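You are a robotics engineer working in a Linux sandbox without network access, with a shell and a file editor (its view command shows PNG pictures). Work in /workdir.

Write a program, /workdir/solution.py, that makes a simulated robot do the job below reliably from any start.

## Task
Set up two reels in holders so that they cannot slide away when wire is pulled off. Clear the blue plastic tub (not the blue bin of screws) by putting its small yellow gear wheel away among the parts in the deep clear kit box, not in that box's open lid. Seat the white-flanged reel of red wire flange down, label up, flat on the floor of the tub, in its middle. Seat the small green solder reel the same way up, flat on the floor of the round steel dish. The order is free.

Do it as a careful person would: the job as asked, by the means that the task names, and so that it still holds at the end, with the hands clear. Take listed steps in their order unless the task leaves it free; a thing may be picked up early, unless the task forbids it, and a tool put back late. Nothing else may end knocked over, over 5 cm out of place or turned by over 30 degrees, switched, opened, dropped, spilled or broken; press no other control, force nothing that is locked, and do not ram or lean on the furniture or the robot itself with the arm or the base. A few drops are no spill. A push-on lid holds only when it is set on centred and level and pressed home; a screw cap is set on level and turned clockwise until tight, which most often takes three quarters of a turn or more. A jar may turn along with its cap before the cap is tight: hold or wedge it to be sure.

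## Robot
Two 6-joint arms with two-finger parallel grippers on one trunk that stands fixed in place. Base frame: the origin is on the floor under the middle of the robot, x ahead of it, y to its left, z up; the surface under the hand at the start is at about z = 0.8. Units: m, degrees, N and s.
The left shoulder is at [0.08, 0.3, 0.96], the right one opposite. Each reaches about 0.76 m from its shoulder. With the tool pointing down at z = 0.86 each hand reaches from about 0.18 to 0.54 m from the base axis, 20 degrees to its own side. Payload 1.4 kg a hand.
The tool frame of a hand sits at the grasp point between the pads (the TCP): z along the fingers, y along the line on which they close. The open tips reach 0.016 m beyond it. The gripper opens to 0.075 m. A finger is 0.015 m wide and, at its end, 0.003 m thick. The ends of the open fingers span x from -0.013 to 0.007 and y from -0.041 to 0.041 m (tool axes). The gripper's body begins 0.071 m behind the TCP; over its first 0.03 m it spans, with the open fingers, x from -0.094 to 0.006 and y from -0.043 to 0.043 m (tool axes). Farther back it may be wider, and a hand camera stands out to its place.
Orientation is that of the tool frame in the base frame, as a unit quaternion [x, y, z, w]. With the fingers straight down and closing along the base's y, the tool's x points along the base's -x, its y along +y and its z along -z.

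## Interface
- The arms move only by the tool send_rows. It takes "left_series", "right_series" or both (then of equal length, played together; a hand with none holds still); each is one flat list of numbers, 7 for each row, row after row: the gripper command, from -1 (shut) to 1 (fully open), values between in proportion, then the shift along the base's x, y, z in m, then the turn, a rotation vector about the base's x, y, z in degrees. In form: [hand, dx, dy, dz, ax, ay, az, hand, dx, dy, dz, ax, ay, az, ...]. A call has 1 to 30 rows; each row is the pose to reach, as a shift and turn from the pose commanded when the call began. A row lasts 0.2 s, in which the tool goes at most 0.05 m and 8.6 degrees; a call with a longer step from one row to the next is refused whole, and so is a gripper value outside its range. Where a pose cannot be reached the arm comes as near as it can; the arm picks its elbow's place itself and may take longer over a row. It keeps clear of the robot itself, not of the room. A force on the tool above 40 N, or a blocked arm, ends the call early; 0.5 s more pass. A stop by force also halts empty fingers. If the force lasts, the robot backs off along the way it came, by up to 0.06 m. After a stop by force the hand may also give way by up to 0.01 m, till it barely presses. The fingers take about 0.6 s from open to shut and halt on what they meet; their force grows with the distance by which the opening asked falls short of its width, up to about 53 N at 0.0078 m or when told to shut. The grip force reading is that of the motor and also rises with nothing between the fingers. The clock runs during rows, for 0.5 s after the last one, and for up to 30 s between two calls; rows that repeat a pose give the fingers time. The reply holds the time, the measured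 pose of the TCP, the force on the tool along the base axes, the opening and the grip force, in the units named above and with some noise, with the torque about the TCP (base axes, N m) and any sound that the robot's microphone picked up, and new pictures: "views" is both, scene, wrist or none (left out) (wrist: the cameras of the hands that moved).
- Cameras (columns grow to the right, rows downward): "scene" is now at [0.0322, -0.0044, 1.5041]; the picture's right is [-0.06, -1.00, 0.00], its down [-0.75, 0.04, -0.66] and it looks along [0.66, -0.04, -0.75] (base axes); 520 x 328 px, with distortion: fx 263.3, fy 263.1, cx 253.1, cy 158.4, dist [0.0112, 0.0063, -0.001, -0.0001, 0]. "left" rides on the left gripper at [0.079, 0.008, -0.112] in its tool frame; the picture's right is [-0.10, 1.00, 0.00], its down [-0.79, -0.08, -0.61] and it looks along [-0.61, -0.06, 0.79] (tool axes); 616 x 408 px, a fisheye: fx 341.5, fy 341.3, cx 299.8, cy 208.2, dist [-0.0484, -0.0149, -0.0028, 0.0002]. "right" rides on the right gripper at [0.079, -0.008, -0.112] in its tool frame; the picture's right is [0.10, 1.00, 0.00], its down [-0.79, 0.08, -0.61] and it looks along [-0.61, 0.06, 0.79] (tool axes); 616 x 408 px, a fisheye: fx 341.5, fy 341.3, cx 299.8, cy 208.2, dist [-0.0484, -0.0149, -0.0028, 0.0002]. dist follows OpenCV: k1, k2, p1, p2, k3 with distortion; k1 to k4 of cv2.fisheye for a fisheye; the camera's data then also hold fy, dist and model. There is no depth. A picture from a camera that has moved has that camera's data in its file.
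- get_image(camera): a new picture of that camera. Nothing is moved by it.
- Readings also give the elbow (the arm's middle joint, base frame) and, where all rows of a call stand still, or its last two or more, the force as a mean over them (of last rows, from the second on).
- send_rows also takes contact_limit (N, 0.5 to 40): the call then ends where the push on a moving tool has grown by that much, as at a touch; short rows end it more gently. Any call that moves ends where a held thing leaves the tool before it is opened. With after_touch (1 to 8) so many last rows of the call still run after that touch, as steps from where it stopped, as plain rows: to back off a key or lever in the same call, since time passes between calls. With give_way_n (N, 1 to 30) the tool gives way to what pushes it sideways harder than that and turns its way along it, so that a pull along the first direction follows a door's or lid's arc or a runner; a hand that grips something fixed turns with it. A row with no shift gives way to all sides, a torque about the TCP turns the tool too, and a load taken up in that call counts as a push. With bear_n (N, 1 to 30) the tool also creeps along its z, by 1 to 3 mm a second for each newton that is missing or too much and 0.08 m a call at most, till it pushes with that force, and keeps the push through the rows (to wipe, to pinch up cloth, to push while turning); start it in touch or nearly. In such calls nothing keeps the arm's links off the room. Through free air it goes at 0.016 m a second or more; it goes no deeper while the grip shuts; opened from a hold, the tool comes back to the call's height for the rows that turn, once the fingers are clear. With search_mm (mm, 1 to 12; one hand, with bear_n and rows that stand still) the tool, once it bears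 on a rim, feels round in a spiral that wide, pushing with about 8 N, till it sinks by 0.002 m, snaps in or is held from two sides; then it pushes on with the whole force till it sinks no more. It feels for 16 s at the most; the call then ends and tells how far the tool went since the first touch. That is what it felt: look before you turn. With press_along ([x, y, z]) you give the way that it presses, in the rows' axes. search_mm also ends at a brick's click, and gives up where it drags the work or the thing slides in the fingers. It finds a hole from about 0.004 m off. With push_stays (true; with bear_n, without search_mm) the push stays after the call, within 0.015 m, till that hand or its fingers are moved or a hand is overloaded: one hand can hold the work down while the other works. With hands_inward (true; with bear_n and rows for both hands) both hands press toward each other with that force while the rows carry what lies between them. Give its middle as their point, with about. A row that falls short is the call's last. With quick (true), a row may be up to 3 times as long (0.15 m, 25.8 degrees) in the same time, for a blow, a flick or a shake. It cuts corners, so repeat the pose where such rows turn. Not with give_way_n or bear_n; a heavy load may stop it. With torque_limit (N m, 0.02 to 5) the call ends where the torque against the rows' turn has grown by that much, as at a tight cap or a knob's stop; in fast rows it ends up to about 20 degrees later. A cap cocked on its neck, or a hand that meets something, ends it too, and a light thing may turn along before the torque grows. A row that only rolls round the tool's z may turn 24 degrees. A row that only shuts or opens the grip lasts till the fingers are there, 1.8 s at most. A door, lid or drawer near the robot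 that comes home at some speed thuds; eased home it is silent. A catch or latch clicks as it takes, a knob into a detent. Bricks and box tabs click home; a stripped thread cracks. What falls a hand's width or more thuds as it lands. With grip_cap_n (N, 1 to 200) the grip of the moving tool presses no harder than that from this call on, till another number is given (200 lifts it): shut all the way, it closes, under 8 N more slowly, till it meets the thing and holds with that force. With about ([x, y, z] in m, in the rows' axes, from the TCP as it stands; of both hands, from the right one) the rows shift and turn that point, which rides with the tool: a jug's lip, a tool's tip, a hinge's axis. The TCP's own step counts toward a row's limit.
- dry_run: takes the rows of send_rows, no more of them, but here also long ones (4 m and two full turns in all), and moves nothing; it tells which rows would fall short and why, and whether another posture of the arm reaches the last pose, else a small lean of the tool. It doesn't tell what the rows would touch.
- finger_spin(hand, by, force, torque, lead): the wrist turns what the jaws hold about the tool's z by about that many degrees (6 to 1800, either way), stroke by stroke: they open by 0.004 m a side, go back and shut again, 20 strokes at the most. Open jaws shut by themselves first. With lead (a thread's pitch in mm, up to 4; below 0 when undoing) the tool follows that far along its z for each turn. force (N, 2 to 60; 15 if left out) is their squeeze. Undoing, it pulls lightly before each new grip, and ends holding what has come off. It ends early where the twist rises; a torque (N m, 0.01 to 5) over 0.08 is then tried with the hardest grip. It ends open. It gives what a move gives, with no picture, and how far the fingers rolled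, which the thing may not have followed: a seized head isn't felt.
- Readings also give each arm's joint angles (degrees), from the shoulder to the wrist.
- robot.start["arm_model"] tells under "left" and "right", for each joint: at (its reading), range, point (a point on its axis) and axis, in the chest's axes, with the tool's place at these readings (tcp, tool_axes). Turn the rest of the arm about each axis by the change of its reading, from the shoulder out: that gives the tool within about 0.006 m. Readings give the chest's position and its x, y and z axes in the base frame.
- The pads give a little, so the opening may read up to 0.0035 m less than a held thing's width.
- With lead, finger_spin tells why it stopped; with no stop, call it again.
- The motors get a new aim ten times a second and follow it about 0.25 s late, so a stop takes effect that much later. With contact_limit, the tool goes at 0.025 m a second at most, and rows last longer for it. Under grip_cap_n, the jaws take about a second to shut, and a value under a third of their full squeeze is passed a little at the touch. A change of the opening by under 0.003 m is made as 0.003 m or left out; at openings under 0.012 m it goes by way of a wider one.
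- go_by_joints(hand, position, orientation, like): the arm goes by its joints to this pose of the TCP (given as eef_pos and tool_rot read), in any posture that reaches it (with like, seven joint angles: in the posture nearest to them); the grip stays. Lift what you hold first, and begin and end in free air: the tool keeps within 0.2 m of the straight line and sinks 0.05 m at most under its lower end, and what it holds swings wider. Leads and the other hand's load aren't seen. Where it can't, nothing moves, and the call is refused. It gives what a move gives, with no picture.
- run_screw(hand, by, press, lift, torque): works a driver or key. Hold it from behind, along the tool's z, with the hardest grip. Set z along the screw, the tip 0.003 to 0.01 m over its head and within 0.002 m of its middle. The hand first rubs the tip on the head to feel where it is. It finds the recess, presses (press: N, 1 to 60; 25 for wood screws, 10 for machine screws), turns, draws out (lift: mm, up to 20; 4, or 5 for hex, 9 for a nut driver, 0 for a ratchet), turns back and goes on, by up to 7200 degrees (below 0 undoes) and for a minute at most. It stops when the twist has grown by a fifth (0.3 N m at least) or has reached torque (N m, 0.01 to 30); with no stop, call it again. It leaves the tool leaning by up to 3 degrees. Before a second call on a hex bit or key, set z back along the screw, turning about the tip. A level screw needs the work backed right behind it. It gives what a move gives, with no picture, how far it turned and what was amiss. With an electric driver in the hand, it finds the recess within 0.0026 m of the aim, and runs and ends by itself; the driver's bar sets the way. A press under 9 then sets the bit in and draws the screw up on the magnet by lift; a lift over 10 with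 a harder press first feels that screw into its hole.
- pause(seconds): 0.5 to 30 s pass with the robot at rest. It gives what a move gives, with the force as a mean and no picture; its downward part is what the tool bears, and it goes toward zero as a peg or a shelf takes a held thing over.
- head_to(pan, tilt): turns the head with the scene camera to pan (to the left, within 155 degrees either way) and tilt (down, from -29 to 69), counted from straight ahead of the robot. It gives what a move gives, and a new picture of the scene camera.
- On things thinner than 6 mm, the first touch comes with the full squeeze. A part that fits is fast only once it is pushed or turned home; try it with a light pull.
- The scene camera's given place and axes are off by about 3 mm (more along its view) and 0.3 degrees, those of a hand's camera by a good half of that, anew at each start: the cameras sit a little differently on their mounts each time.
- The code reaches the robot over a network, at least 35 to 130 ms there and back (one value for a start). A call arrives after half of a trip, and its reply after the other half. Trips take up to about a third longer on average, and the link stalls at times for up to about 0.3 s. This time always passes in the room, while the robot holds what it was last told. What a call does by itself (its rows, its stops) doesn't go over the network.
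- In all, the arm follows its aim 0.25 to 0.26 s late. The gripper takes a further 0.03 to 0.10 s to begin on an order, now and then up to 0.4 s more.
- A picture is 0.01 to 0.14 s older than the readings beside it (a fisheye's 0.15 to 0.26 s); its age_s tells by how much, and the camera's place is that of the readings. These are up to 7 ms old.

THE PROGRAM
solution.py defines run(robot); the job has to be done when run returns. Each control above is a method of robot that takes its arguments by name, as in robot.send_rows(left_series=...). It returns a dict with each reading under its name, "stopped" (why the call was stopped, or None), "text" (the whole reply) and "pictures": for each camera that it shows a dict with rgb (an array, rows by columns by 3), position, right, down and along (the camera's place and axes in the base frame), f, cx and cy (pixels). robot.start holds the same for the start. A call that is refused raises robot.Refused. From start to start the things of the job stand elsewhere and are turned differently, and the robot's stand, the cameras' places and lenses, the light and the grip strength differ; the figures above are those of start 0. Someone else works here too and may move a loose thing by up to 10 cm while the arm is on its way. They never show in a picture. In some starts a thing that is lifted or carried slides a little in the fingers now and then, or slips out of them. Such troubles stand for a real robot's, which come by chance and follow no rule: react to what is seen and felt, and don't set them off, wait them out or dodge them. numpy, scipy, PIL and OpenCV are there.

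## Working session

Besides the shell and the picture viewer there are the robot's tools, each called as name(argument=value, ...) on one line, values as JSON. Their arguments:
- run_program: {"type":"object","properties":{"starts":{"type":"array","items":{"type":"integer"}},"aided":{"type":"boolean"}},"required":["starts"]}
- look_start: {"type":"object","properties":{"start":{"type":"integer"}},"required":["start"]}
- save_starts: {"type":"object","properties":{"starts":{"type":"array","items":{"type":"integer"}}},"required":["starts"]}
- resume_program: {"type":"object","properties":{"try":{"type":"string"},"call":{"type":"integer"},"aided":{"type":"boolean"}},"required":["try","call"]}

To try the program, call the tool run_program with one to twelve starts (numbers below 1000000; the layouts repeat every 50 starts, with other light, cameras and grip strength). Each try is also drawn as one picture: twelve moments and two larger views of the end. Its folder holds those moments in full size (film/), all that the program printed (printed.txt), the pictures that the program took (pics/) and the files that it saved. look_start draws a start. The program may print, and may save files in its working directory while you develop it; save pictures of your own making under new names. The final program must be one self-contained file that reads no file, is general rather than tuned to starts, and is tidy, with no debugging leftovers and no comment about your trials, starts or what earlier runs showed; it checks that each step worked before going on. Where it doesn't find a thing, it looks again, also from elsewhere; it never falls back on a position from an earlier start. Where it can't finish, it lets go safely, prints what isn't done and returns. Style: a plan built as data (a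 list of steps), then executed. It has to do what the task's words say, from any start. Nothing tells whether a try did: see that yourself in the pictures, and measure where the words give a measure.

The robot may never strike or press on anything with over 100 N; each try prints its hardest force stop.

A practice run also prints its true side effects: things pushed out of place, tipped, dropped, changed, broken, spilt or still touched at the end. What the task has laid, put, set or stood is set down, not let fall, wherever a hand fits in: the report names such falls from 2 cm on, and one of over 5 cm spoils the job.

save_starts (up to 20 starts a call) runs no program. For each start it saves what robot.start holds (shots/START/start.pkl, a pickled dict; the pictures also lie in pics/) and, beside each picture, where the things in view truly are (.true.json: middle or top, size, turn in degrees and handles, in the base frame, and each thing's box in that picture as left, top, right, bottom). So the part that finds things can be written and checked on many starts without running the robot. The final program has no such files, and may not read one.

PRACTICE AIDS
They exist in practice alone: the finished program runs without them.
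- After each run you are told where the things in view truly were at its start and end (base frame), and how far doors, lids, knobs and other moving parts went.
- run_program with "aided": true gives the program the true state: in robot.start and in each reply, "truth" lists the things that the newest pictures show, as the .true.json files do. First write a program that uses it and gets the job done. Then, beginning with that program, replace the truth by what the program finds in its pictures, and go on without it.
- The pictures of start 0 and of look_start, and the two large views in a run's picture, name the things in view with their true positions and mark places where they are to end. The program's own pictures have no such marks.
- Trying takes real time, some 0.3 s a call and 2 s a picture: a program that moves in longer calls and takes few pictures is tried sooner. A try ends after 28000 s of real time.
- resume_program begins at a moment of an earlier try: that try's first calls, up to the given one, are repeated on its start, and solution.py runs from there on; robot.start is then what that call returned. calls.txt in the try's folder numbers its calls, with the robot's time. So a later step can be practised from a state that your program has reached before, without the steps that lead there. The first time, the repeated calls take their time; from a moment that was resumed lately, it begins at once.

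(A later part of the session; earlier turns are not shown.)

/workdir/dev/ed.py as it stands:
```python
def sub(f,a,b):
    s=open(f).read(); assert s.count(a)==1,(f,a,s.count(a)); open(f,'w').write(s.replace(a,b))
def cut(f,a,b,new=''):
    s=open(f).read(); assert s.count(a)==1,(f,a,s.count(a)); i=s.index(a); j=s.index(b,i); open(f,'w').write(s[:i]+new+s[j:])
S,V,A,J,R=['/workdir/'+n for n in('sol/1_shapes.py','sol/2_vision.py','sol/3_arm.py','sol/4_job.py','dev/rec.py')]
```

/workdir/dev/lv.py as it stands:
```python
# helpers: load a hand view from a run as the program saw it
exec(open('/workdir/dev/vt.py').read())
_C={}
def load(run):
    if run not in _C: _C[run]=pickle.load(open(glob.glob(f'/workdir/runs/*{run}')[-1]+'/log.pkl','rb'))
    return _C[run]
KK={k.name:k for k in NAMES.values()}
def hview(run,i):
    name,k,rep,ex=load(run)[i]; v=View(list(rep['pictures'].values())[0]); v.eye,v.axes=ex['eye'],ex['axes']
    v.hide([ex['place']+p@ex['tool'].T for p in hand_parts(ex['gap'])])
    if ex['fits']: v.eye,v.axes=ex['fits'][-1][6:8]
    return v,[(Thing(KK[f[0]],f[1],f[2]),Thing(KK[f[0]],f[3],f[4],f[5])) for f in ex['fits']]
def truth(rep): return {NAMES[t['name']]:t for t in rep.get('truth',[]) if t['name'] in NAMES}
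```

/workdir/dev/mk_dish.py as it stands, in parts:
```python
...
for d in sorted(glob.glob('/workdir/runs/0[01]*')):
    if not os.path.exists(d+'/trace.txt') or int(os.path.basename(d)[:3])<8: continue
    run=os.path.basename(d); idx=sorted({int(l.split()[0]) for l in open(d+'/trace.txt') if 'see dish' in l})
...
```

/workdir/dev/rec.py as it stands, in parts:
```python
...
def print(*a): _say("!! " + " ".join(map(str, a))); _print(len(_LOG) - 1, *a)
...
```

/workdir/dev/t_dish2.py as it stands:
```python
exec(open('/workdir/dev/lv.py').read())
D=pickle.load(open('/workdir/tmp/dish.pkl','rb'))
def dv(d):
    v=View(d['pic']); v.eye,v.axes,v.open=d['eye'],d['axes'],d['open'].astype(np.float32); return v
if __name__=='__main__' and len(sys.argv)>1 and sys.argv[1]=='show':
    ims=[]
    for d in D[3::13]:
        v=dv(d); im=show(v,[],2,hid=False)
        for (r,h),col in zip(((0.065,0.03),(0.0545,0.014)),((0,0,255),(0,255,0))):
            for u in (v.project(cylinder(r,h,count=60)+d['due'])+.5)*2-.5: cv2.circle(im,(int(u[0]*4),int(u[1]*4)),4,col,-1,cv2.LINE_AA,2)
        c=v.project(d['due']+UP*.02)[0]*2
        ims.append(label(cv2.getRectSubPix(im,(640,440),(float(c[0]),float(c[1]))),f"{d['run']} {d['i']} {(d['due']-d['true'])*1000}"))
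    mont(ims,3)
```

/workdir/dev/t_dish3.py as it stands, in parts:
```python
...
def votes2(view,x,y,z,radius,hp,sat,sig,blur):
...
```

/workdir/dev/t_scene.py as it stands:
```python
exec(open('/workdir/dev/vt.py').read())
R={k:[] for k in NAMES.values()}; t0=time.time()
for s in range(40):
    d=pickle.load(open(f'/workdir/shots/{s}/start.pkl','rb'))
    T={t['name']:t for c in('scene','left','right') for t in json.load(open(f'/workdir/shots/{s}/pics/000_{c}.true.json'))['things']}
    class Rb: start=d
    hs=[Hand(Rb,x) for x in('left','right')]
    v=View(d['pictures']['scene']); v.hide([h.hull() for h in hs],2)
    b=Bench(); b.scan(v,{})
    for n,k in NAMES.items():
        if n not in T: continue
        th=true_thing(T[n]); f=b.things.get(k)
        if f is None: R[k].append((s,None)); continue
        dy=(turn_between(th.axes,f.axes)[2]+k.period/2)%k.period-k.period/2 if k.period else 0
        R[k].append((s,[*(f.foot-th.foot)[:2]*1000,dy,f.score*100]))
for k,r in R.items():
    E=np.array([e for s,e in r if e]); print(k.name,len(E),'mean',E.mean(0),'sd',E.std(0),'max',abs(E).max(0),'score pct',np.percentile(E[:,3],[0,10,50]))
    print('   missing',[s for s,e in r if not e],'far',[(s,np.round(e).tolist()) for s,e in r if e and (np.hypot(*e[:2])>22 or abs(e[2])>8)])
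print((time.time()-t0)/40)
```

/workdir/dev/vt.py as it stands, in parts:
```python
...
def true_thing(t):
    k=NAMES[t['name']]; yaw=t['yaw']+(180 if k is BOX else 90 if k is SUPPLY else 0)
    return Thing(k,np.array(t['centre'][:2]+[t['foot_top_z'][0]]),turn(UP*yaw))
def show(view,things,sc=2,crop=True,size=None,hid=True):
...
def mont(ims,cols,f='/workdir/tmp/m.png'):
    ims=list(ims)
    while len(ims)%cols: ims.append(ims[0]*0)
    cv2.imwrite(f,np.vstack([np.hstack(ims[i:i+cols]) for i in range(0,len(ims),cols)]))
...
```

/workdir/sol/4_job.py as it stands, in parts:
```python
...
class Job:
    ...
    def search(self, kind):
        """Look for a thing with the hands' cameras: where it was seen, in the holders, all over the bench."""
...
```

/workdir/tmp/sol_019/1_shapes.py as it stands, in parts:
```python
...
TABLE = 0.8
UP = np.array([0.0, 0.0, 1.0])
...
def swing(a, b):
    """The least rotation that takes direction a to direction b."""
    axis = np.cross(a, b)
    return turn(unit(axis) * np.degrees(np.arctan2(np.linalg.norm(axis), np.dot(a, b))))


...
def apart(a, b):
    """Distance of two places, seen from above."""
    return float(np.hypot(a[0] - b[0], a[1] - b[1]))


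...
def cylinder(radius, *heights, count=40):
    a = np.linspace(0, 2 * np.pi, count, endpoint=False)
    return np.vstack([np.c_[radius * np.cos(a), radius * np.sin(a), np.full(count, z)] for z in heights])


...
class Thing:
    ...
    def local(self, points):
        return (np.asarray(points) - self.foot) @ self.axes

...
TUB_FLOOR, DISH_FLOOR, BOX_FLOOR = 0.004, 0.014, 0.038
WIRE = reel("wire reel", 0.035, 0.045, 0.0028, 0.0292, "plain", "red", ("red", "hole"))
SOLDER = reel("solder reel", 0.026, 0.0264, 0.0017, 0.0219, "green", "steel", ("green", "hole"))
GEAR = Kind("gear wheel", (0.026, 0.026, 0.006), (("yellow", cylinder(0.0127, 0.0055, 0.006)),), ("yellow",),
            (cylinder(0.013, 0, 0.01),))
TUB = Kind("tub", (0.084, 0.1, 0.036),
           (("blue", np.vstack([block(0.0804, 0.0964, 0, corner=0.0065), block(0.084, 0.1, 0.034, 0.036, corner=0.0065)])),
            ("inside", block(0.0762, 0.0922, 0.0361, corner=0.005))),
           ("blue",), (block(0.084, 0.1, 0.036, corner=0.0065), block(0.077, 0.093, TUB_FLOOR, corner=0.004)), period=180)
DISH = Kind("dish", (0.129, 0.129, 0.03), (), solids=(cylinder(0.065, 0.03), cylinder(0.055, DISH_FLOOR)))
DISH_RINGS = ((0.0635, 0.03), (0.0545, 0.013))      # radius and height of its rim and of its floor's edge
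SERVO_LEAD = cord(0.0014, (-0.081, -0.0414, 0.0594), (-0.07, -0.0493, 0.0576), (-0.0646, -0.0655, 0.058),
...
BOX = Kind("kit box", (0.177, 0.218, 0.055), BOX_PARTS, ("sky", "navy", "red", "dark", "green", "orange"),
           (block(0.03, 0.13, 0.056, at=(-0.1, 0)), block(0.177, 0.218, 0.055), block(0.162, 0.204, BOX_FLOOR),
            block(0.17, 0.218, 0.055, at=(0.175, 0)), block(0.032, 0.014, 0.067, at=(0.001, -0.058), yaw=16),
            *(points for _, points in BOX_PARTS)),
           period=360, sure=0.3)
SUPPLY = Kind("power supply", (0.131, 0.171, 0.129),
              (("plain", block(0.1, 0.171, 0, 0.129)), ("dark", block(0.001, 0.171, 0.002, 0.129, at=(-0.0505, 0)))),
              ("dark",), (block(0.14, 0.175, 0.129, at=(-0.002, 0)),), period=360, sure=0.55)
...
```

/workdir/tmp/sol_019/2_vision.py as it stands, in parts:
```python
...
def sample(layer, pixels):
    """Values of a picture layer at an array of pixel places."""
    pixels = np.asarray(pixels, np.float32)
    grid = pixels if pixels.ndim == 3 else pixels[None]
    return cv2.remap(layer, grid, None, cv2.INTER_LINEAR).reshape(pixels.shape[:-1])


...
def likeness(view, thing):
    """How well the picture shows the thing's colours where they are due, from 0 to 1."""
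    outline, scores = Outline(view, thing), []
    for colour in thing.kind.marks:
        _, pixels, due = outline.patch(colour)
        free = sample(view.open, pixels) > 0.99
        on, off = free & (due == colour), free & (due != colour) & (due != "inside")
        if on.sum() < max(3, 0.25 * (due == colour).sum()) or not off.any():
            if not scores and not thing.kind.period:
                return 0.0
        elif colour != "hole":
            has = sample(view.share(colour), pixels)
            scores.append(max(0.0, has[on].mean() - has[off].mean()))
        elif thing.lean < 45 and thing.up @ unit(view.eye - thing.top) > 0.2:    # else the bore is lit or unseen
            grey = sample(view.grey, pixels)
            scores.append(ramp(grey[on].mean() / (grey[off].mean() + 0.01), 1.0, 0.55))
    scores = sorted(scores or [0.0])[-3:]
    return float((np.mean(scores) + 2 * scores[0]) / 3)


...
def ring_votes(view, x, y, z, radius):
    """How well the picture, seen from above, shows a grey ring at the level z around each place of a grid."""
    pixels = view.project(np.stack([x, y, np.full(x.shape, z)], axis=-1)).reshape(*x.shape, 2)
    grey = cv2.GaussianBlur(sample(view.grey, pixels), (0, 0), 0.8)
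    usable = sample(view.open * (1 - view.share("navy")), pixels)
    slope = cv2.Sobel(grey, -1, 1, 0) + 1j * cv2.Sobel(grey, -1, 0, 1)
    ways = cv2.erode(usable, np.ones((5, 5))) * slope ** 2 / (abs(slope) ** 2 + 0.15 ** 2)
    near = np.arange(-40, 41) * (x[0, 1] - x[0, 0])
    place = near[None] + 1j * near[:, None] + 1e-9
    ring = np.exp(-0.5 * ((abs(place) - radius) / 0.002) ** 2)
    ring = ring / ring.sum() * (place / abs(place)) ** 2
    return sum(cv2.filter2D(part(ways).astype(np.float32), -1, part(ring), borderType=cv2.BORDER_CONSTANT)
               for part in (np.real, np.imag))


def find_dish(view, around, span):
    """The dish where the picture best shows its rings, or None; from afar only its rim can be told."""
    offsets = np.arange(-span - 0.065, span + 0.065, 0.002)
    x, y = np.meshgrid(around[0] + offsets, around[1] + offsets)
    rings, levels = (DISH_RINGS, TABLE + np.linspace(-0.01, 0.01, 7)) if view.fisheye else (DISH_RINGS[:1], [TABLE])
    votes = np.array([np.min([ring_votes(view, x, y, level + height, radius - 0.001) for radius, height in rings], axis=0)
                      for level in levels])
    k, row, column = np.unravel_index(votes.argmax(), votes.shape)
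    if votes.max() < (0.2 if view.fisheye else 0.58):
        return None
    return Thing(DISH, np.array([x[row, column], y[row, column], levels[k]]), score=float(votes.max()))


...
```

```bash
cd /workdir; cat > dev/t_dish7.py <<'E'
import sys,os; sys.argv.append('x')
exec(open('/workdir/dev/t_dish3.py').read())
H=pickle.load(open('/workdir/tmp/heads.pkl','rb'))
offsets=np.arange(-0.715,0.715,0.002); x,y=np.meshgrid(0.3+offsets,offsets)
for r,h,k in ((.0645,.029,dict(hp=1.5,sat=.15,sig=.0015,blur=0)),(.0645,.029,dict(hp=2,sat=.15,sig=.0015,blur=0)),(.0635,.029,dict(hp=2,sat=.2,sig=.002,blur=0))):
    O=[]
    for n,v,t in H:
        V=votes2(v,x,y,TABLE+h,r,**k)
        if t is None: t=x.flat[V.argmax()],y.flat[V.argmax()]
        far=np.hypot(x-t[0],y-t[1])>.025; away=np.hypot(x-t[0],y-t[1])>.1
        j=np.where(away,V,-9).argmax(); far2=away&(np.hypot(x-x.flat[j],y-y.flat[j])>.025)
        tr=V[~far].max()
        O.append((V[far].max()/max(tr,1e-3),n,tr,V[far].max(),V[away].max(),V[far2].max(),x.flat[j],y.flat[j]))
    for o in sorted(O)[::-1][:6]: print(o[1],np.round(np.array([o[0],*o[2:]])*100))
    A=np.array([[o[0],*o[2:6]] for o in O]); print(np.percentile(A*100,[0,5,50,95,100],axis=0)); print('second/first without the dish',np.percentile(A[:,4]/A[:,3]*100,[0,5,10,25,50]))
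E
python3 dev/t_dish7.py
```

```text
011_start3 355 [99. 26. 25. 25. 25. 50. 11.]
s38 [95. 27. 26. 26. 24. 39. 58.]
011_start9 222 [ 93.  30.  28.  28.  24.  69. -63.]
s29 [87. 29. 25. 25. 22. 15. 41.]
011_start9 5 [ 85.  32.  27.  27.  24.  69. -63.]
s6 [82. 35. 29. 29. 24. 41. 60.]
[[45.1 25.6 18.6 18.6 15.1]
 [48.9 28.3 20.8 20.5 19.6]
 [64.5 39.  24.9 24.2 22.4]
 [85.2 50.9 29.  28.5 25.5]
 [99.3 58.6 31.7 30.8 29.6]]
second/first without the dish [66.6 81.2 84.6 90.9 93.6]
011_start3 355 [89. 33. 29. 29. 29. -2. 40.]
011_start9 222 [ 84.  38.  32.  32.  30.  69. -63.]
s38 [84. 36. 30. 30. 26. 40. 58.]
s30 [80. 52. 41. 29. 25. 52. -8.]
s13 [77. 32. 25. 25. 23. -2. 40.]
019_start15 286 [ 76.  40.  31.  27.  27.  57. -39.]
[[42.7 31.9 23.4 21.3 18.3]
 [50.2 36.9 24.4 23.3 22.1]
 [60.4 47.8 29.3 27.  25.2]
 [77.6 61.8 35.3 32.  29. ]
 [89.1 65.4 41.3 34.1 31.4]]
second/first without the dish [70.1 84.5 86.7 90.  93.5]
011_start3 355 [92. 27. 25. 25. 25. 20. 46.]
s29 [86. 29. 25. 25. 22. 14. 41.]
011_start9 222 [ 84.  33.  28.  28.  26.  69. -63.]
s38 [84. 32. 26. 26. 22. 40. 58.]
012_start11 207 [83. 26. 22. 22. 21. 67. 60.]
s15 [82. 34. 28. 28. 26. 39. 62.]
[[45.8 26.2 19.2 18.6 15.8]
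 [49.  29.3 20.2 20.1 18.8]
 [62.4 40.8 25.1 23.8 21.6]
 [83.4 53.  29.9 28.1 25.6]
 [91.8 57.2 31.7 30.  28.9]]
second/first without the dish [69.3 82.  85.8 89.2 91.6]
```

```bash
cd /workdir; cat > /tmp/e1.py <<'E'
exec(open('/workdir/dev/ed.py').read())
sub(S,'DISH_RINGS = ((0.0635, 0.03), (0.0545, 0.013))      #','DISH_RINGS = ((0.0645, 0.029), (0.0545, DISH_FLOOR))    #')
sub(V,'''    grey = cv2.GaussianBlur(sample(view.grey, pixels), (0, 0), 0.8)
''','''    grey = sample(view.grey, pixels)
    grey -= cv2.GaussianBlur(grey, (0, 0), 2)       # soft shadows are no rings
''')
sub(V,"((abs(place) - radius) / 0.002) ** 2)","((abs(place) - radius) / 0.0015) ** 2)")
sub(V,'''TABLE + np.linspace(-0.01, 0.01, 7)) if view.fisheye else (DISH_RINGS[:1], [TABLE])
    votes = np.array([np.min([ring_votes(view, x, y, level + height, radius - 0.001) for radius, height in rings], axis=0)
''','''TABLE + np.linspace(-0.014, 0.014, 11)) if view.fisheye else (DISH_RINGS[:1], [TABLE])
    votes = np.array([np.mean([ring_votes(view, x, y, level + height, radius) for radius, height in rings], axis=0)
''')
sub(V,"if votes.max() < (0.2 if view.fisheye else 0.58):","if votes.max() < DISH.sure:")
sub(S,"cylinder(0.055, DISH_FLOOR)))","cylinder(0.055, DISH_FLOOR)), sure=0.3)")
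E
python3 /tmp/e1.py; cat > dev/t_dish8.py <<'E'
exec(open('/workdir/dev/t_dish2.py').read())
object.__setattr__(DISH,'sure',0)
E=[];t0=time.time()
for d in D:
    t=find_dish(dv(d),d['true'],0.14); E.append([*(t.foot-d['due'])*1000,t.score*100])
E=np.array(E); print(E.mean(0),E.std(0),abs(E).max(0),np.percentile(E[:,3],[0,2,10]),(time.time()-t0)/len(D))
S=[]
for run in ('019_start13','019_start15','019_start4','012_start10','011_start3'):
    L=load(run)
    dish=[truth(l[2])[DISH]['centre'] for l in L if DISH in truth(l[2])]
    for i in [i for i,l in enumerate(L) if l[3].get('side')][::2]:
        v,F=hview(run,i); p=L[i][3]['place']; t=find_dish(v,p,0.14)
        S.append((round(t.score,2),min(round(apart(t.foot,c)*1000) for c in dish),run,i))
print([s for s in sorted(S)[::-1] if s[1]>15][:14]); print([s for s in sorted(S) if s[1]<=15][:14])
E
python3 dev/t_dish8.py
```

```text
[-0.3  0.7 -0.2 46.1] [2.6 1.2 2.3 4.6] [ 7.7  3.3  6.3 58. ] [30.6 34.7 40.8] 0.19752736596871687
[(0.31, 248, '012_start10', 84), (0.31, 164, '011_start3', 146), (0.31, 17, '019_start4', 168), (0.3, 190, '011_start3', 155), (0.29, 16, '019_start4', 9), (0.28, 165, '011_start3', 248), (0.28, 18, '012_start10', 8), (0.27, 174, '011_start3', 263), (0.27, 167, '011_start3', 166), (0.27, 158, '011_start3', 218), (0.26, 190, '019_start15', 131), (0.26, 150, '011_start3', 117), (0.26, 148, '011_start3', 194), (0.25, 309, '011_start3', 101)]
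[(0.18, 13, '011_start3', 310), (0.24, 11, '011_start3', 297), (0.26, 14, '019_start13', 175), (0.27, 13, '012_start10', 122), (0.28, 10, '019_start15', 161), (0.3, 1, '019_start15', 209), (0.34, 4, '019_start15', 21), (0.35, 5, '019_start4', 210), (0.35, 6, '019_start4', 156), (0.35, 12, '012_start10', 110), (0.37, 4, '019_start13', 156), (0.37, 9, '011_start3', 8), (0.37, 10, '019_start4', 182), (0.39, 8, '019_start15', 196)]
```

```bash
cd /workdir; sed -i 's/cylinder(0.055, DISH_FLOOR)), sure=0.3)/cylinder(0.055, DISH_FLOOR)), sure=0.28)/' sol/1_shapes.py; python3 dev/t_scene.py; cat > dev/ends.py <<'E'
exec(open('/workdir/dev/lv.py').read())
import os
for d in sorted(sum((glob.glob(f'/workdir/runs/{p}*') for p in sys.argv[1:]),[])):
    run=os.path.basename(d); L=load(run); T={}
    for l in L: T.update(truth(l[2]))
    w,t=T[WIRE],true_thing(T[TUB]); off=t.local(w['centre'])[:2]*1000; ob=(np.array(w['centre'])-t.foot)[:2]*1000
    s=(np.array(T[SOLDER]['centre'])-T[DISH]['centre'])[:2]*1000; g=true_thing(T[BOX]).local(T[GEAR]['centre'])*1000
    print(run,'wire in tub',off,'base',ob,'yaw',T[TUB]['yaw'],'tilt',w['tilt'],w['foot_top_z'][0],'| solder',s,T[SOLDER]['tilt'],'| gear',g,T[GEAR]['tilt']); _C.clear()
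E
python3 dev/ends.py 011 012 019
```

```text
wire reel 39 mean [ 0.5 -4.5  0.  80.4] sd [ 8.3 33.9  0.   8.4] max [ 46.2 212.9   0.   96.1] score pct [47.1 72.3 81.7]
   missing [4] far [(22, [-46.0, -213.0, 0.0, 47.0])]
solder reel 32 mean [ 2.   1.9  0.  66.1] sd [3.9 2.9 0.  5.9] max [11.7  8.1  0.  74.2] score pct [41.7 61.6 67.3]
   missing [5, 6, 10, 17, 30, 31, 37] far []
gear wheel 40 mean [ 1.1  1.5  0.  85.5] sd [4.  2.8 0.  1.3] max [13.1  7.4  0.  88.4] score pct [82.9 83.7 85.5]
   missing [] far []
tub 40 mean [ 2.7  1.1  0.2 89.6] sd [4.1 3.1 0.5 3.4] max [14.7  8.2  1.  95.1] score pct [79.4 86.  89.8]
   missing [] far []
dish 38 mean [ 2.9  1.5  0.  49.4] sd [4.2 3.6 0.  7.7] max [13.   8.   0.  65.4] score pct [31.9 39.  48.2]
   missing [] far []
kit box 40 mean [ 3.6 11.1 -2.2 69.6] sd [ 5.7 65.7 15.4  4. ] max [ 18.2 420.8  98.1  74.9] score pct [53.1 65.7 69.7]
   missing [] far [(8, [-5.0, 421.0, -98.0, 53.0])]
power supply 26 mean [-213.   435.5   38.    66.5] sd [157.6 590.8 108.5   8.3] max [ 414.9 1137.9  179.8   86.8] score pct [55.7 56.9 66.8]
   missing [2, 4, 6, 8, 9, 12, 18, 19, 20, 24, 27, 28, 29, 30] far [(0, [-166.0, 1058.0, 122.0, 60.0]), (1, [-393.0, -211.0, -124.0, 56.0]), (3, [-387.0, 1059.0, 178.0, 65.0]), (5, [-388.0, 1004.0, 177.0, 72.0]), (7, [-157.0, -223.0, -41.0, 58.0]), (10, [60.0, 94.0, 77.0, 70.0]), (11, [-148.0, 1138.0, 136.0, 72.0]), (13, [59.0, 94.0, 77.0, 74.0]), (14, [-412.0, -192.0, -121.0, 56.0]), (15, [-310.0, 1068.0, 31.0, 58.0]), (16, [-237.0, 1071.0, 150.0, 72.0]), (17, [-394.0, -203.0, -118.0, 61.0]), (21, [-415.0, 1060.0, -180.0, 58.0]), (22, [-401.0, 1109.0, 179.0, 65.0]), (23, [-178.0, 1065.0, 106.0, 87.0]), (25, [65.0, 63.0, 59.0, 80.0]), (26, [-152.0, -183.0, -72.0, 67.0]), (31, [-143.0, -120.0, 7.0, 58.0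]), (32, [-212.0, -191.0, -75.0, 71.0]), (33, [-296.0, -121.0, 33.0, 71.0]), (34, [85.0, 86.0, 79.0, 67.0]), (35, [-189.0, -160.0, -75.0, 57.0]), (36, [-75.0, 1075.0, 120.0, 80.0]), (37, [-159.0, -198.0, -41.0, 68.0]), (38, [-209.0, 995.0, 125.0, 57.0]), (39, [-386.0, 1084.0, 179.0, 68.0])]
2.055700254440308
011_start1 wire in tub [3. 1.] base [-3. -1.] yaw 180.0 tilt 0 0.804 | solder [ 1. -2.] 0 | gear [-25.2 -22.6  43. ] 0
011_start2 wire in tub [1. 1.] base [-1. -1.] yaw 179.0 tilt 0 0.804 | solder [ 1. -2.] 0 | gear [-27.9 -23.8  43. ] 0
011_start3 wire in tub [4.  2.1] base [-4. -2.] yaw 179.0 tilt 0 0.804 | solder [-3.  2.] 0 | gear [-29.2 -23.3  43. ] 0
011_start9 wire in tub [-0.  3.] base [ 0. -3.] yaw 180.0 tilt 0 0.804 | solder [ 1. -1.] 0 | gear [-28.  -25.6  43. ] 0
012_start10 wire in tub [1. 2.] base [-1. -2.] yaw 180.0 tilt 0 0.804 | solder [0. 2.] 0 | gear [-26.9 -21.2  43. ] 0
012_start11 wire in tub [-0.  2.] base [ 0. -2.] yaw 179.0 tilt 0 0.804 | solder [ 2. -1.] 0 | gear [-26.6 -24.3  43. ] 0
012_start12 wire in tub [3. 3.] base [-3. -3.] yaw -180.0 tilt 0 0.804 | solder [ 2. -1.] 0 | gear [-27.5 -24.7  43. ] 0
012_start4 wire in tub [3.  1.1] base [-3. -1.] yaw 179.0 tilt 0 0.804 | solder [-29.  14.] 90 | gear [-30.7 -25.   43. ] 0
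012_start5 wire in tub [3. 2.] base [-3. -2.] yaw 180.0 tilt 0 0.804 | solder [-1.  4.] 0 | gear [-29.6 -22.4  43. ] 0
012_start6 wire in tub [3. 1.] base [-3. -1.] yaw 180.0 tilt 0 0.804 | solder [-4.  2.] 0 | gear [-30.2 -23.7  43. ] 0
012_start7 wire in tub [4.  2.1] base [-4. -2.] yaw 179.0 tilt 0 0.804 | solder [-1.  0.] 0 | gear [-28.3 -22.9  43. ] 0
012_start8 wire in tub [3. 1.] base [-3. -1.] yaw 180.0 tilt 0 0.804 | solder [0. 0.] 0 | gear [-28.2 -20.6  43. ] 0
019_start13 wire in tub [1. 0.] base [-1.  0.] yaw 180.0 tilt 0 0.804 | solder [-1.  1.] 0 | gear [-27.  -23.4  43. ] 0
019_start14 wire in tub [3. 1.] base [-3. -1.] yaw 180.0 tilt 0 0.804 | solder [-27.   4.] 0 | gear [-26.1 -23.   43. ] 0
019_start15 wire in tub [2. 3.] base [-2. -3.] yaw 180.0 tilt 0 0.804 | solder [-3.  2.] 0 | gear [-25.5 -21.7  43. ] 0
019_start16 wire in tub [3.  2.1] base [-3. -2.] yaw 179.0 tilt 0 0.804 | solder [1. 1.] 0 | gear [-31.2 -26.3  43. ] 0
019_start17 wire in tub [3. 1.] base [-3. -1.] yaw 180.0 tilt 0 0.804 | solder [-2.  0.] 0 | gear [-28.7 -22.   43. ] 0
019_start4 wire in tub [4. 1.] base [-4. -1.] yaw 180.0 tilt 0 0.804 | solder [0. 0.] 0 | gear [-27.4 -22.5  43. ] 0
```

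```bash
cd /workdir; cat > dev/sup.py <<'E'
exec(open('/workdir/dev/lv.py').read())
import os,re
for d in sorted(sum((glob.glob(f'/workdir/runs/{p}*') for p in sys.argv[1:]),[])):
    run=os.path.basename(d); L=load(run); T={}
    for l in L[:12]: T.update(truth(l[2]))
    s=[re.search(r'power supply ([^;]*)',l) for l in open(d+'/trace.txt') if 'SURVEY' in l]
    print(run,T[SUPPLY]['centre'][:2] if SUPPLY in T else None,T[SUPPLY]['yaw'] if SUPPLY in T else '',[m and re.sub(r'\.\d*(?=[ \]])','',m.group(1)) for m in s][:4]); _C.clear()
E
python3 dev/sup.py 011 012 019
```

```text
011_start1 [0.561, -0.42] -120.0 ['[ 573 -420  800 ] 0.87', '[ 573 -420  800 ] 0.87', '[ 573 -420  800 ] 0.89', '[ 573  -420  800 ] 0.89']
011_start2 [0.611, -0.42] -120.0 ['[ 610 -418   800 ] 0.84', '[ 610 -418  800 ] 0.84', '[ 609 -418   800 ] 0.84', '[ 610 -418  800 ] 0.83']
011_start3 [0.561, -0.42] -120.0 ['[ 556 -414  800 ] 0.87', '[ 556 -414  800 ] 0.87', '[ 556 -414  800 ] 0.87', '[ 556 -414  800 ] 0.87']
011_start9 [0.611, -0.37] -120.0 ['[ 622 -365  800 ] 0.89', '[ 621 -365  800 ] 0.90', '[ 621 -365  800 ] 0.90', '[ 622  -365  800 ] 0.89']
012_start10 [0.611, -0.37] -120.0 ['[ 610 -366  800 ] 0.86', '[ 611  -366  800 ] 0.86', '[ 611  -365  800 ] 0.86', '[ 610 -365  800 ] 0.86']
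012_start11 [0.561, -0.52] -120.0 ['[ 557 -518  800 ] 0.87', '[ 558  -517  800 ] 0.88', '[ 558 -518  800 ] 0.87', '[ 557 -518  800 ] 0.87']
012_start12 [0.561, -0.42] -120.0 ['[ 557 -420  800 ] 0.88', '[ 557 -420  800 ] 0.87', '[ 557 -420  800 ] 0.87', '[ 557 -420  800 ] 0.88']
012_start4 [0.561, -0.47] -120.0 ['[ 568 -465  800 ] 0.86', '[ 568 -465  800 ] 0.85', '[ 568 -465  800 ] 0.86', '[ 568 -465  800 ] 0.86']
012_start5 [0.561, -0.37] -120.0 ['[ 558  -376  800 ] 0.79', '[ 558  -376  800 ] 0.80', '[ 558 -377  800 ] 0.81', '[ 558 -376  800 ] 0.80']
012_start6 [0.561, -0.47] -120.0 ['[ 560 -474  800 ] 0.85', '[ 560 -474  800 ] 0.85', '[ 561  -474  800 ] 0.85', '[ 561  -474  800 ] 0.85']
012_start7 [0.561, -0.42] -120.0 ['[ 562 -420  800 ] 0.87', '[ 562 -421   800 ] 0.86', '[ 562 -420  800 ] 0.86', '[ 563 -420  800 ] 0.86']
012_start8 [0.561, -0.37] -120.0 ['[ 557  -359  800 ] 0.86', '[ 557 -359  800 ] 0.85', '[ 557 -359  800 ] 0.86', '[ 557 -359  800 ] 0.86']
019_start13 [0.611, -0.37] -120.0 ['[ 608 -365  800 ] 0.89', '[ 608 -365  800 ] 0.89', '[ 608 -365  800 ] 0.89', '[ 608  -365  800 ] 0.89']
019_start14 [0.561, -0.42] -120.0 ['[ 556 -419  800 ] 0.83', '[ 556 -419  800 ] 0.82', '[ 556 -419  800 ] 0.82', '[ 556 -419  800 ] 0.83']
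019_start15 [0.561, -0.42] -120.0 ['[ 563 -415  800 ] 0.88', '[ 563 -415  800 ] 0.88', '[ 563 -415  800 ] 0.88', '[ 563 -415  800 ] 0.88']
019_start16 [0.611, -0.47] -120.0 ['[ 610 -468  800 ] 0.86', '[ 610 -467  800 ] 0.89', '[ 610 -467  800 ] 0.88', '[ 611 -468  800] 0.89']
019_start17 [0.561, -0.42] -120.0 ['[ 562 -417  800 ] 0.86', '[ 562 -417  800 ] 0.86', '[ 562 -417  800 ] 0.86', '[ 562 -417  800 ] 0.86']
019_start4 [0.561, -0.47] -120.0 ['[ 569 -465  800] 0.84', '[ 568 -464  800 ] 0.86', '[ 569 -465   800 ] 0.86', '[ 568 -464  800 ] 0.86']
```

```bash
cd /workdir; cat > dev/bias.py <<'E'
exec(open('/workdir/dev/lv.py').read())
import os,re
first=True
for d in sorted(sum((glob.glob(f'/workdir/runs/{p}*') for p in sys.argv[1:]),[])):
    run=os.path.basename(d); L=load(run); out=[]
    for i,l in enumerate(L):
        F=l[3].get('fits') or []; T=truth(l[2])
        if first:
            for t in l[2].get('truth',[]):
                if 'top' in t: print(t); first=False
        w=[f for f in F if f[0]=='wire reel']; t=[f for f in F if f[0]=='tub']
        if w and t and WIRE in T and TUB in T and l[3].get('side') and apart(T[WIRE]['centre'],T[TUB]['centre'])<0.02:
            w=max(w,key=lambda f:f[5]); t=max(t,key=lambda f:f[5]); wm=w[3]+w[4][:,2]*.0225; est=(wm-t[3])
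            rt=swing(t[4][:,2],UP); est=rt@est
            tr=np.array(T[WIRE]['centre'])-true_thing(T[TUB]).foot
            out.append(f"{i} g{l[3]['gap']*1000:.0f} z{tr[2]*1000-26.5:.0f} true {tr[0]*1000:.0f},{tr[1]*1000:.0f} est {est[0]*1000:.1f},{est[1]*1000:.1f}")
    print(run,' | '.join(out[-4:])); _C.clear()
E
python3 dev/bias.py 012 019
```

```text
{'name': 'dish', 'top': [0.449, 0.158, 0.814], 'size': [0.082, 0.082], 'yaw': -102.0}
012_start10 110 g68 z40 true -5,-4 est -1.4,-0.6 | 119 g68 z11 true -4,-3 est -1.7,-0.5 | 122 g68 z0 true -1,-1 est 0.0,0.3 | 133 g75 z-1 true -1,-2 est 0.6,0.5
012_start11 123 g68 z13 true -2,-4 est 1.1,-1.7 | 127 g68 z9 true -1,-2 est 1.6,0.1 | 130 g68 z0 true 0,-2 est 2.8,0.4 | 140 g75 z-1 true 0,-2 est 2.9,0.0
012_start12 117 g68 z40 true -3,-4 est 1.3,-0.2 | 123 g68 z12 true -3,-3 est 0.6,-0.1 | 126 g68 z0 true -2,-3 est 0.7,0.2 | 136 g75 z-1 true -3,-3 est 1.7,0.2
012_start4 121 g68 z42 true -4,-3 est -0.1,0.3 | 129 g68 z13 true -4,-2 est -9.2,8.6 | 132 g68 z0 true -2,-1 est -0.2,0.9 | 142 g75 z-1 true -3,-1 est 0.1,0.3
012_start5 111 g68 z41 true -4,-3 est -0.3,1.4 | 117 g68 z9 true -4,-3 est -1.1,-0.3 | 120 g68 z0 true -3,-2 est -0.3,0.5 | 130 g75 z-1 true -3,-2 est -0.1,-0.6
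012_start6 116 g68 z41 true -4,-1 est 0.2,1.3 | 122 g68 z11 true -4,-2 est -0.8,1.0 | 125 g68 z0 true -3,-1 est -0.9,1.0 | 135 g75 z-1 true -3,-1 est -0.8,0.7
012_start7 115 g67 z41 true -5,-2 est -0.6,0.3 | 123 g67 z11 true -3,-2 est -0.3,0.5 | 126 g67 z0 true -2,-1 est 0.2,0.8 | 136 g75 z-1 true -4,-2 est -0.0,0.2
012_start8 108 g68 z40 true -4,-3 est -0.3,0.5 | 116 g68 z10 true -4,-2 est -0.1,0.8 | 119 g68 z0 true -3,-1 est 0.2,1.1 | 129 g75 z-1 true -3,-1 est 0.6,0.3
019_start13 130 g68 z7 true -5,-2 est -2.2,0.9 | 136 g68 z12 true -3,-1 est 0.0,1.8 | 139 g68 z0 true -1,0 est 1.4,2.3 | 149 g75 z-1 true -1,0 est 1.8,2.4
019_start14 118 g68 z38 true -5,-3 est -0.6,-0.8 | 124 g68 z9 true -4,-2 est -1.5,-0.0 | 127 g68 z0 true -3,-1 est -0.6,0.2 | 137 g75 z-1 true -3,-1 est 0.2,0.1
019_start15 200 g68 z40 true -4,-5 est -0.5,-1.3 | 209 g68 z11 true -2,-3 est 1.0,-0.2 | 212 g68 z1 true -2,-3 est 1.9,-0.1 | 222 g75 z-1 true -2,-3 est 1.9,-1.8
019_start16 114 g68 z39 true -3,-3 est 0.5,-0.4 | 123 g68 z10 true -4,-3 est -0.3,0.2 | 126 g68 z0 true -3,-2 est -0.3,0.4 | 137 g75 z-1 true -3,-2 est 0.2,-0.3
019_start17 105 g68 z43 true -5,-3 est -1.0,0.2 | 114 g68 z11 true -3,-1 est -0.0,1.3 | 117 g68 z0 true -3,-1 est -0.1,1.3 | 128 g75 z-1 true -3,-1 est 0.5,0.6
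019_start4 161 g68 z41 true -5,-2 est -0.6,0.9 | 168 g68 z12 true -4,-1 est -0.3,1.6 | 171 g68 z0 true -4,-1 est -0.8,1.4 | 182 g75 z-1 true -4,-1 est -0.9,0.9
```

```bash
cd /workdir; cat > dev/bias2.py <<'E'
exec(open('/workdir/dev/lv.py').read())
ims=[]
for run,i in (('019_start17',117),('019_start17',128),('019_start4',161),('019_start16',137)):
    v,F=hview(run,i); T=truth(load(run)[i][2])
    w=max([b for a,b in F if b.kind is WIRE],key=lambda t:t.score*t.support if t.support else t.score); t=max([b for a,b in F if b.kind is TUB],key=lambda t:t.score)
    print(t.local(w.foot)*1000,w.lean,t.lean,(v.eye-t.foot)*1000,T[TUB],T[WIRE])
    ims.append(show(v,[w,t],3,size=(960,800),hid=False))
mont(ims,2)
E
python3 dev/bias2.py
```

```text
[-0.6  1.2  0.9] 0.7680153152879191 0.39409699703462064 [-93.  -59.1 131. ] {'name': 'plastic cell tub', 'centre': [0.479, -0.074, 0.818], 'size': [0.084, 0.1, 0.036], 'yaw': 180.0, 'tilt': 0, 'foot_top_z': [0.8, 0.836]} {'name': 'wire reel', 'centre': [0.476, -0.075, 0.827], 'size': [0.07, 0.07, 0.045], 'yaw': -147.0, 'tilt': 1, 'foot_top_z': [0.804, 0.85]}
[0.9 0.6 2. ] 0.7875437660927685 1.8497312201426819 [-90.4 -57.8 168.3] {'name': 'plastic cell tub', 'centre': [0.479, -0.074, 0.818], 'size': [0.084, 0.1, 0.036], 'yaw': 180.0, 'tilt': 0, 'foot_top_z': [0.8, 0.836]} {'name': 'wire reel', 'centre': [0.476, -0.075, 0.826], 'size': [0.07, 0.07, 0.045], 'yaw': -147.0, 'tilt': 0, 'foot_top_z': [0.804, 0.849]}
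[ 0.7 -0.8 43. ] 0.13546518371531213 0.39003680586118344 [-87.5 -63.5 170.4] {'name': 'plastic cell tub', 'centre': [0.48, -0.124, 0.818], 'size': [0.084, 0.1, 0.036], 'yaw': 180.0, 'tilt': 0, 'foot_top_z': [0.8, 0.836]} {'name': 'wire reel', 'centre': [0.475, -0.126, 0.868], 'size': [0.07, 0.07, 0.045], 'yaw': -145.0, 'tilt': 0, 'foot_top_z': [0.845, 0.891]}
[ 0.3 -0.4  2.2] 1.0389968173689927 1.2688785782050813 [-93.5 -64.1 159.5] {'name': 'plastic cell tub', 'centre': [0.53, -0.124, 0.818], 'size': [0.084, 0.1, 0.036], 'yaw': 179.0, 'tilt': 0, 'foot_top_z': [0.8, 0.836]} {'name': 'wire reel', 'centre': [0.527, -0.126, 0.826], 'size': [0.07, 0.07, 0.045], 'yaw': 89.0, 'tilt': 0, 'foot_top_z': [0.804, 0.849]}
```

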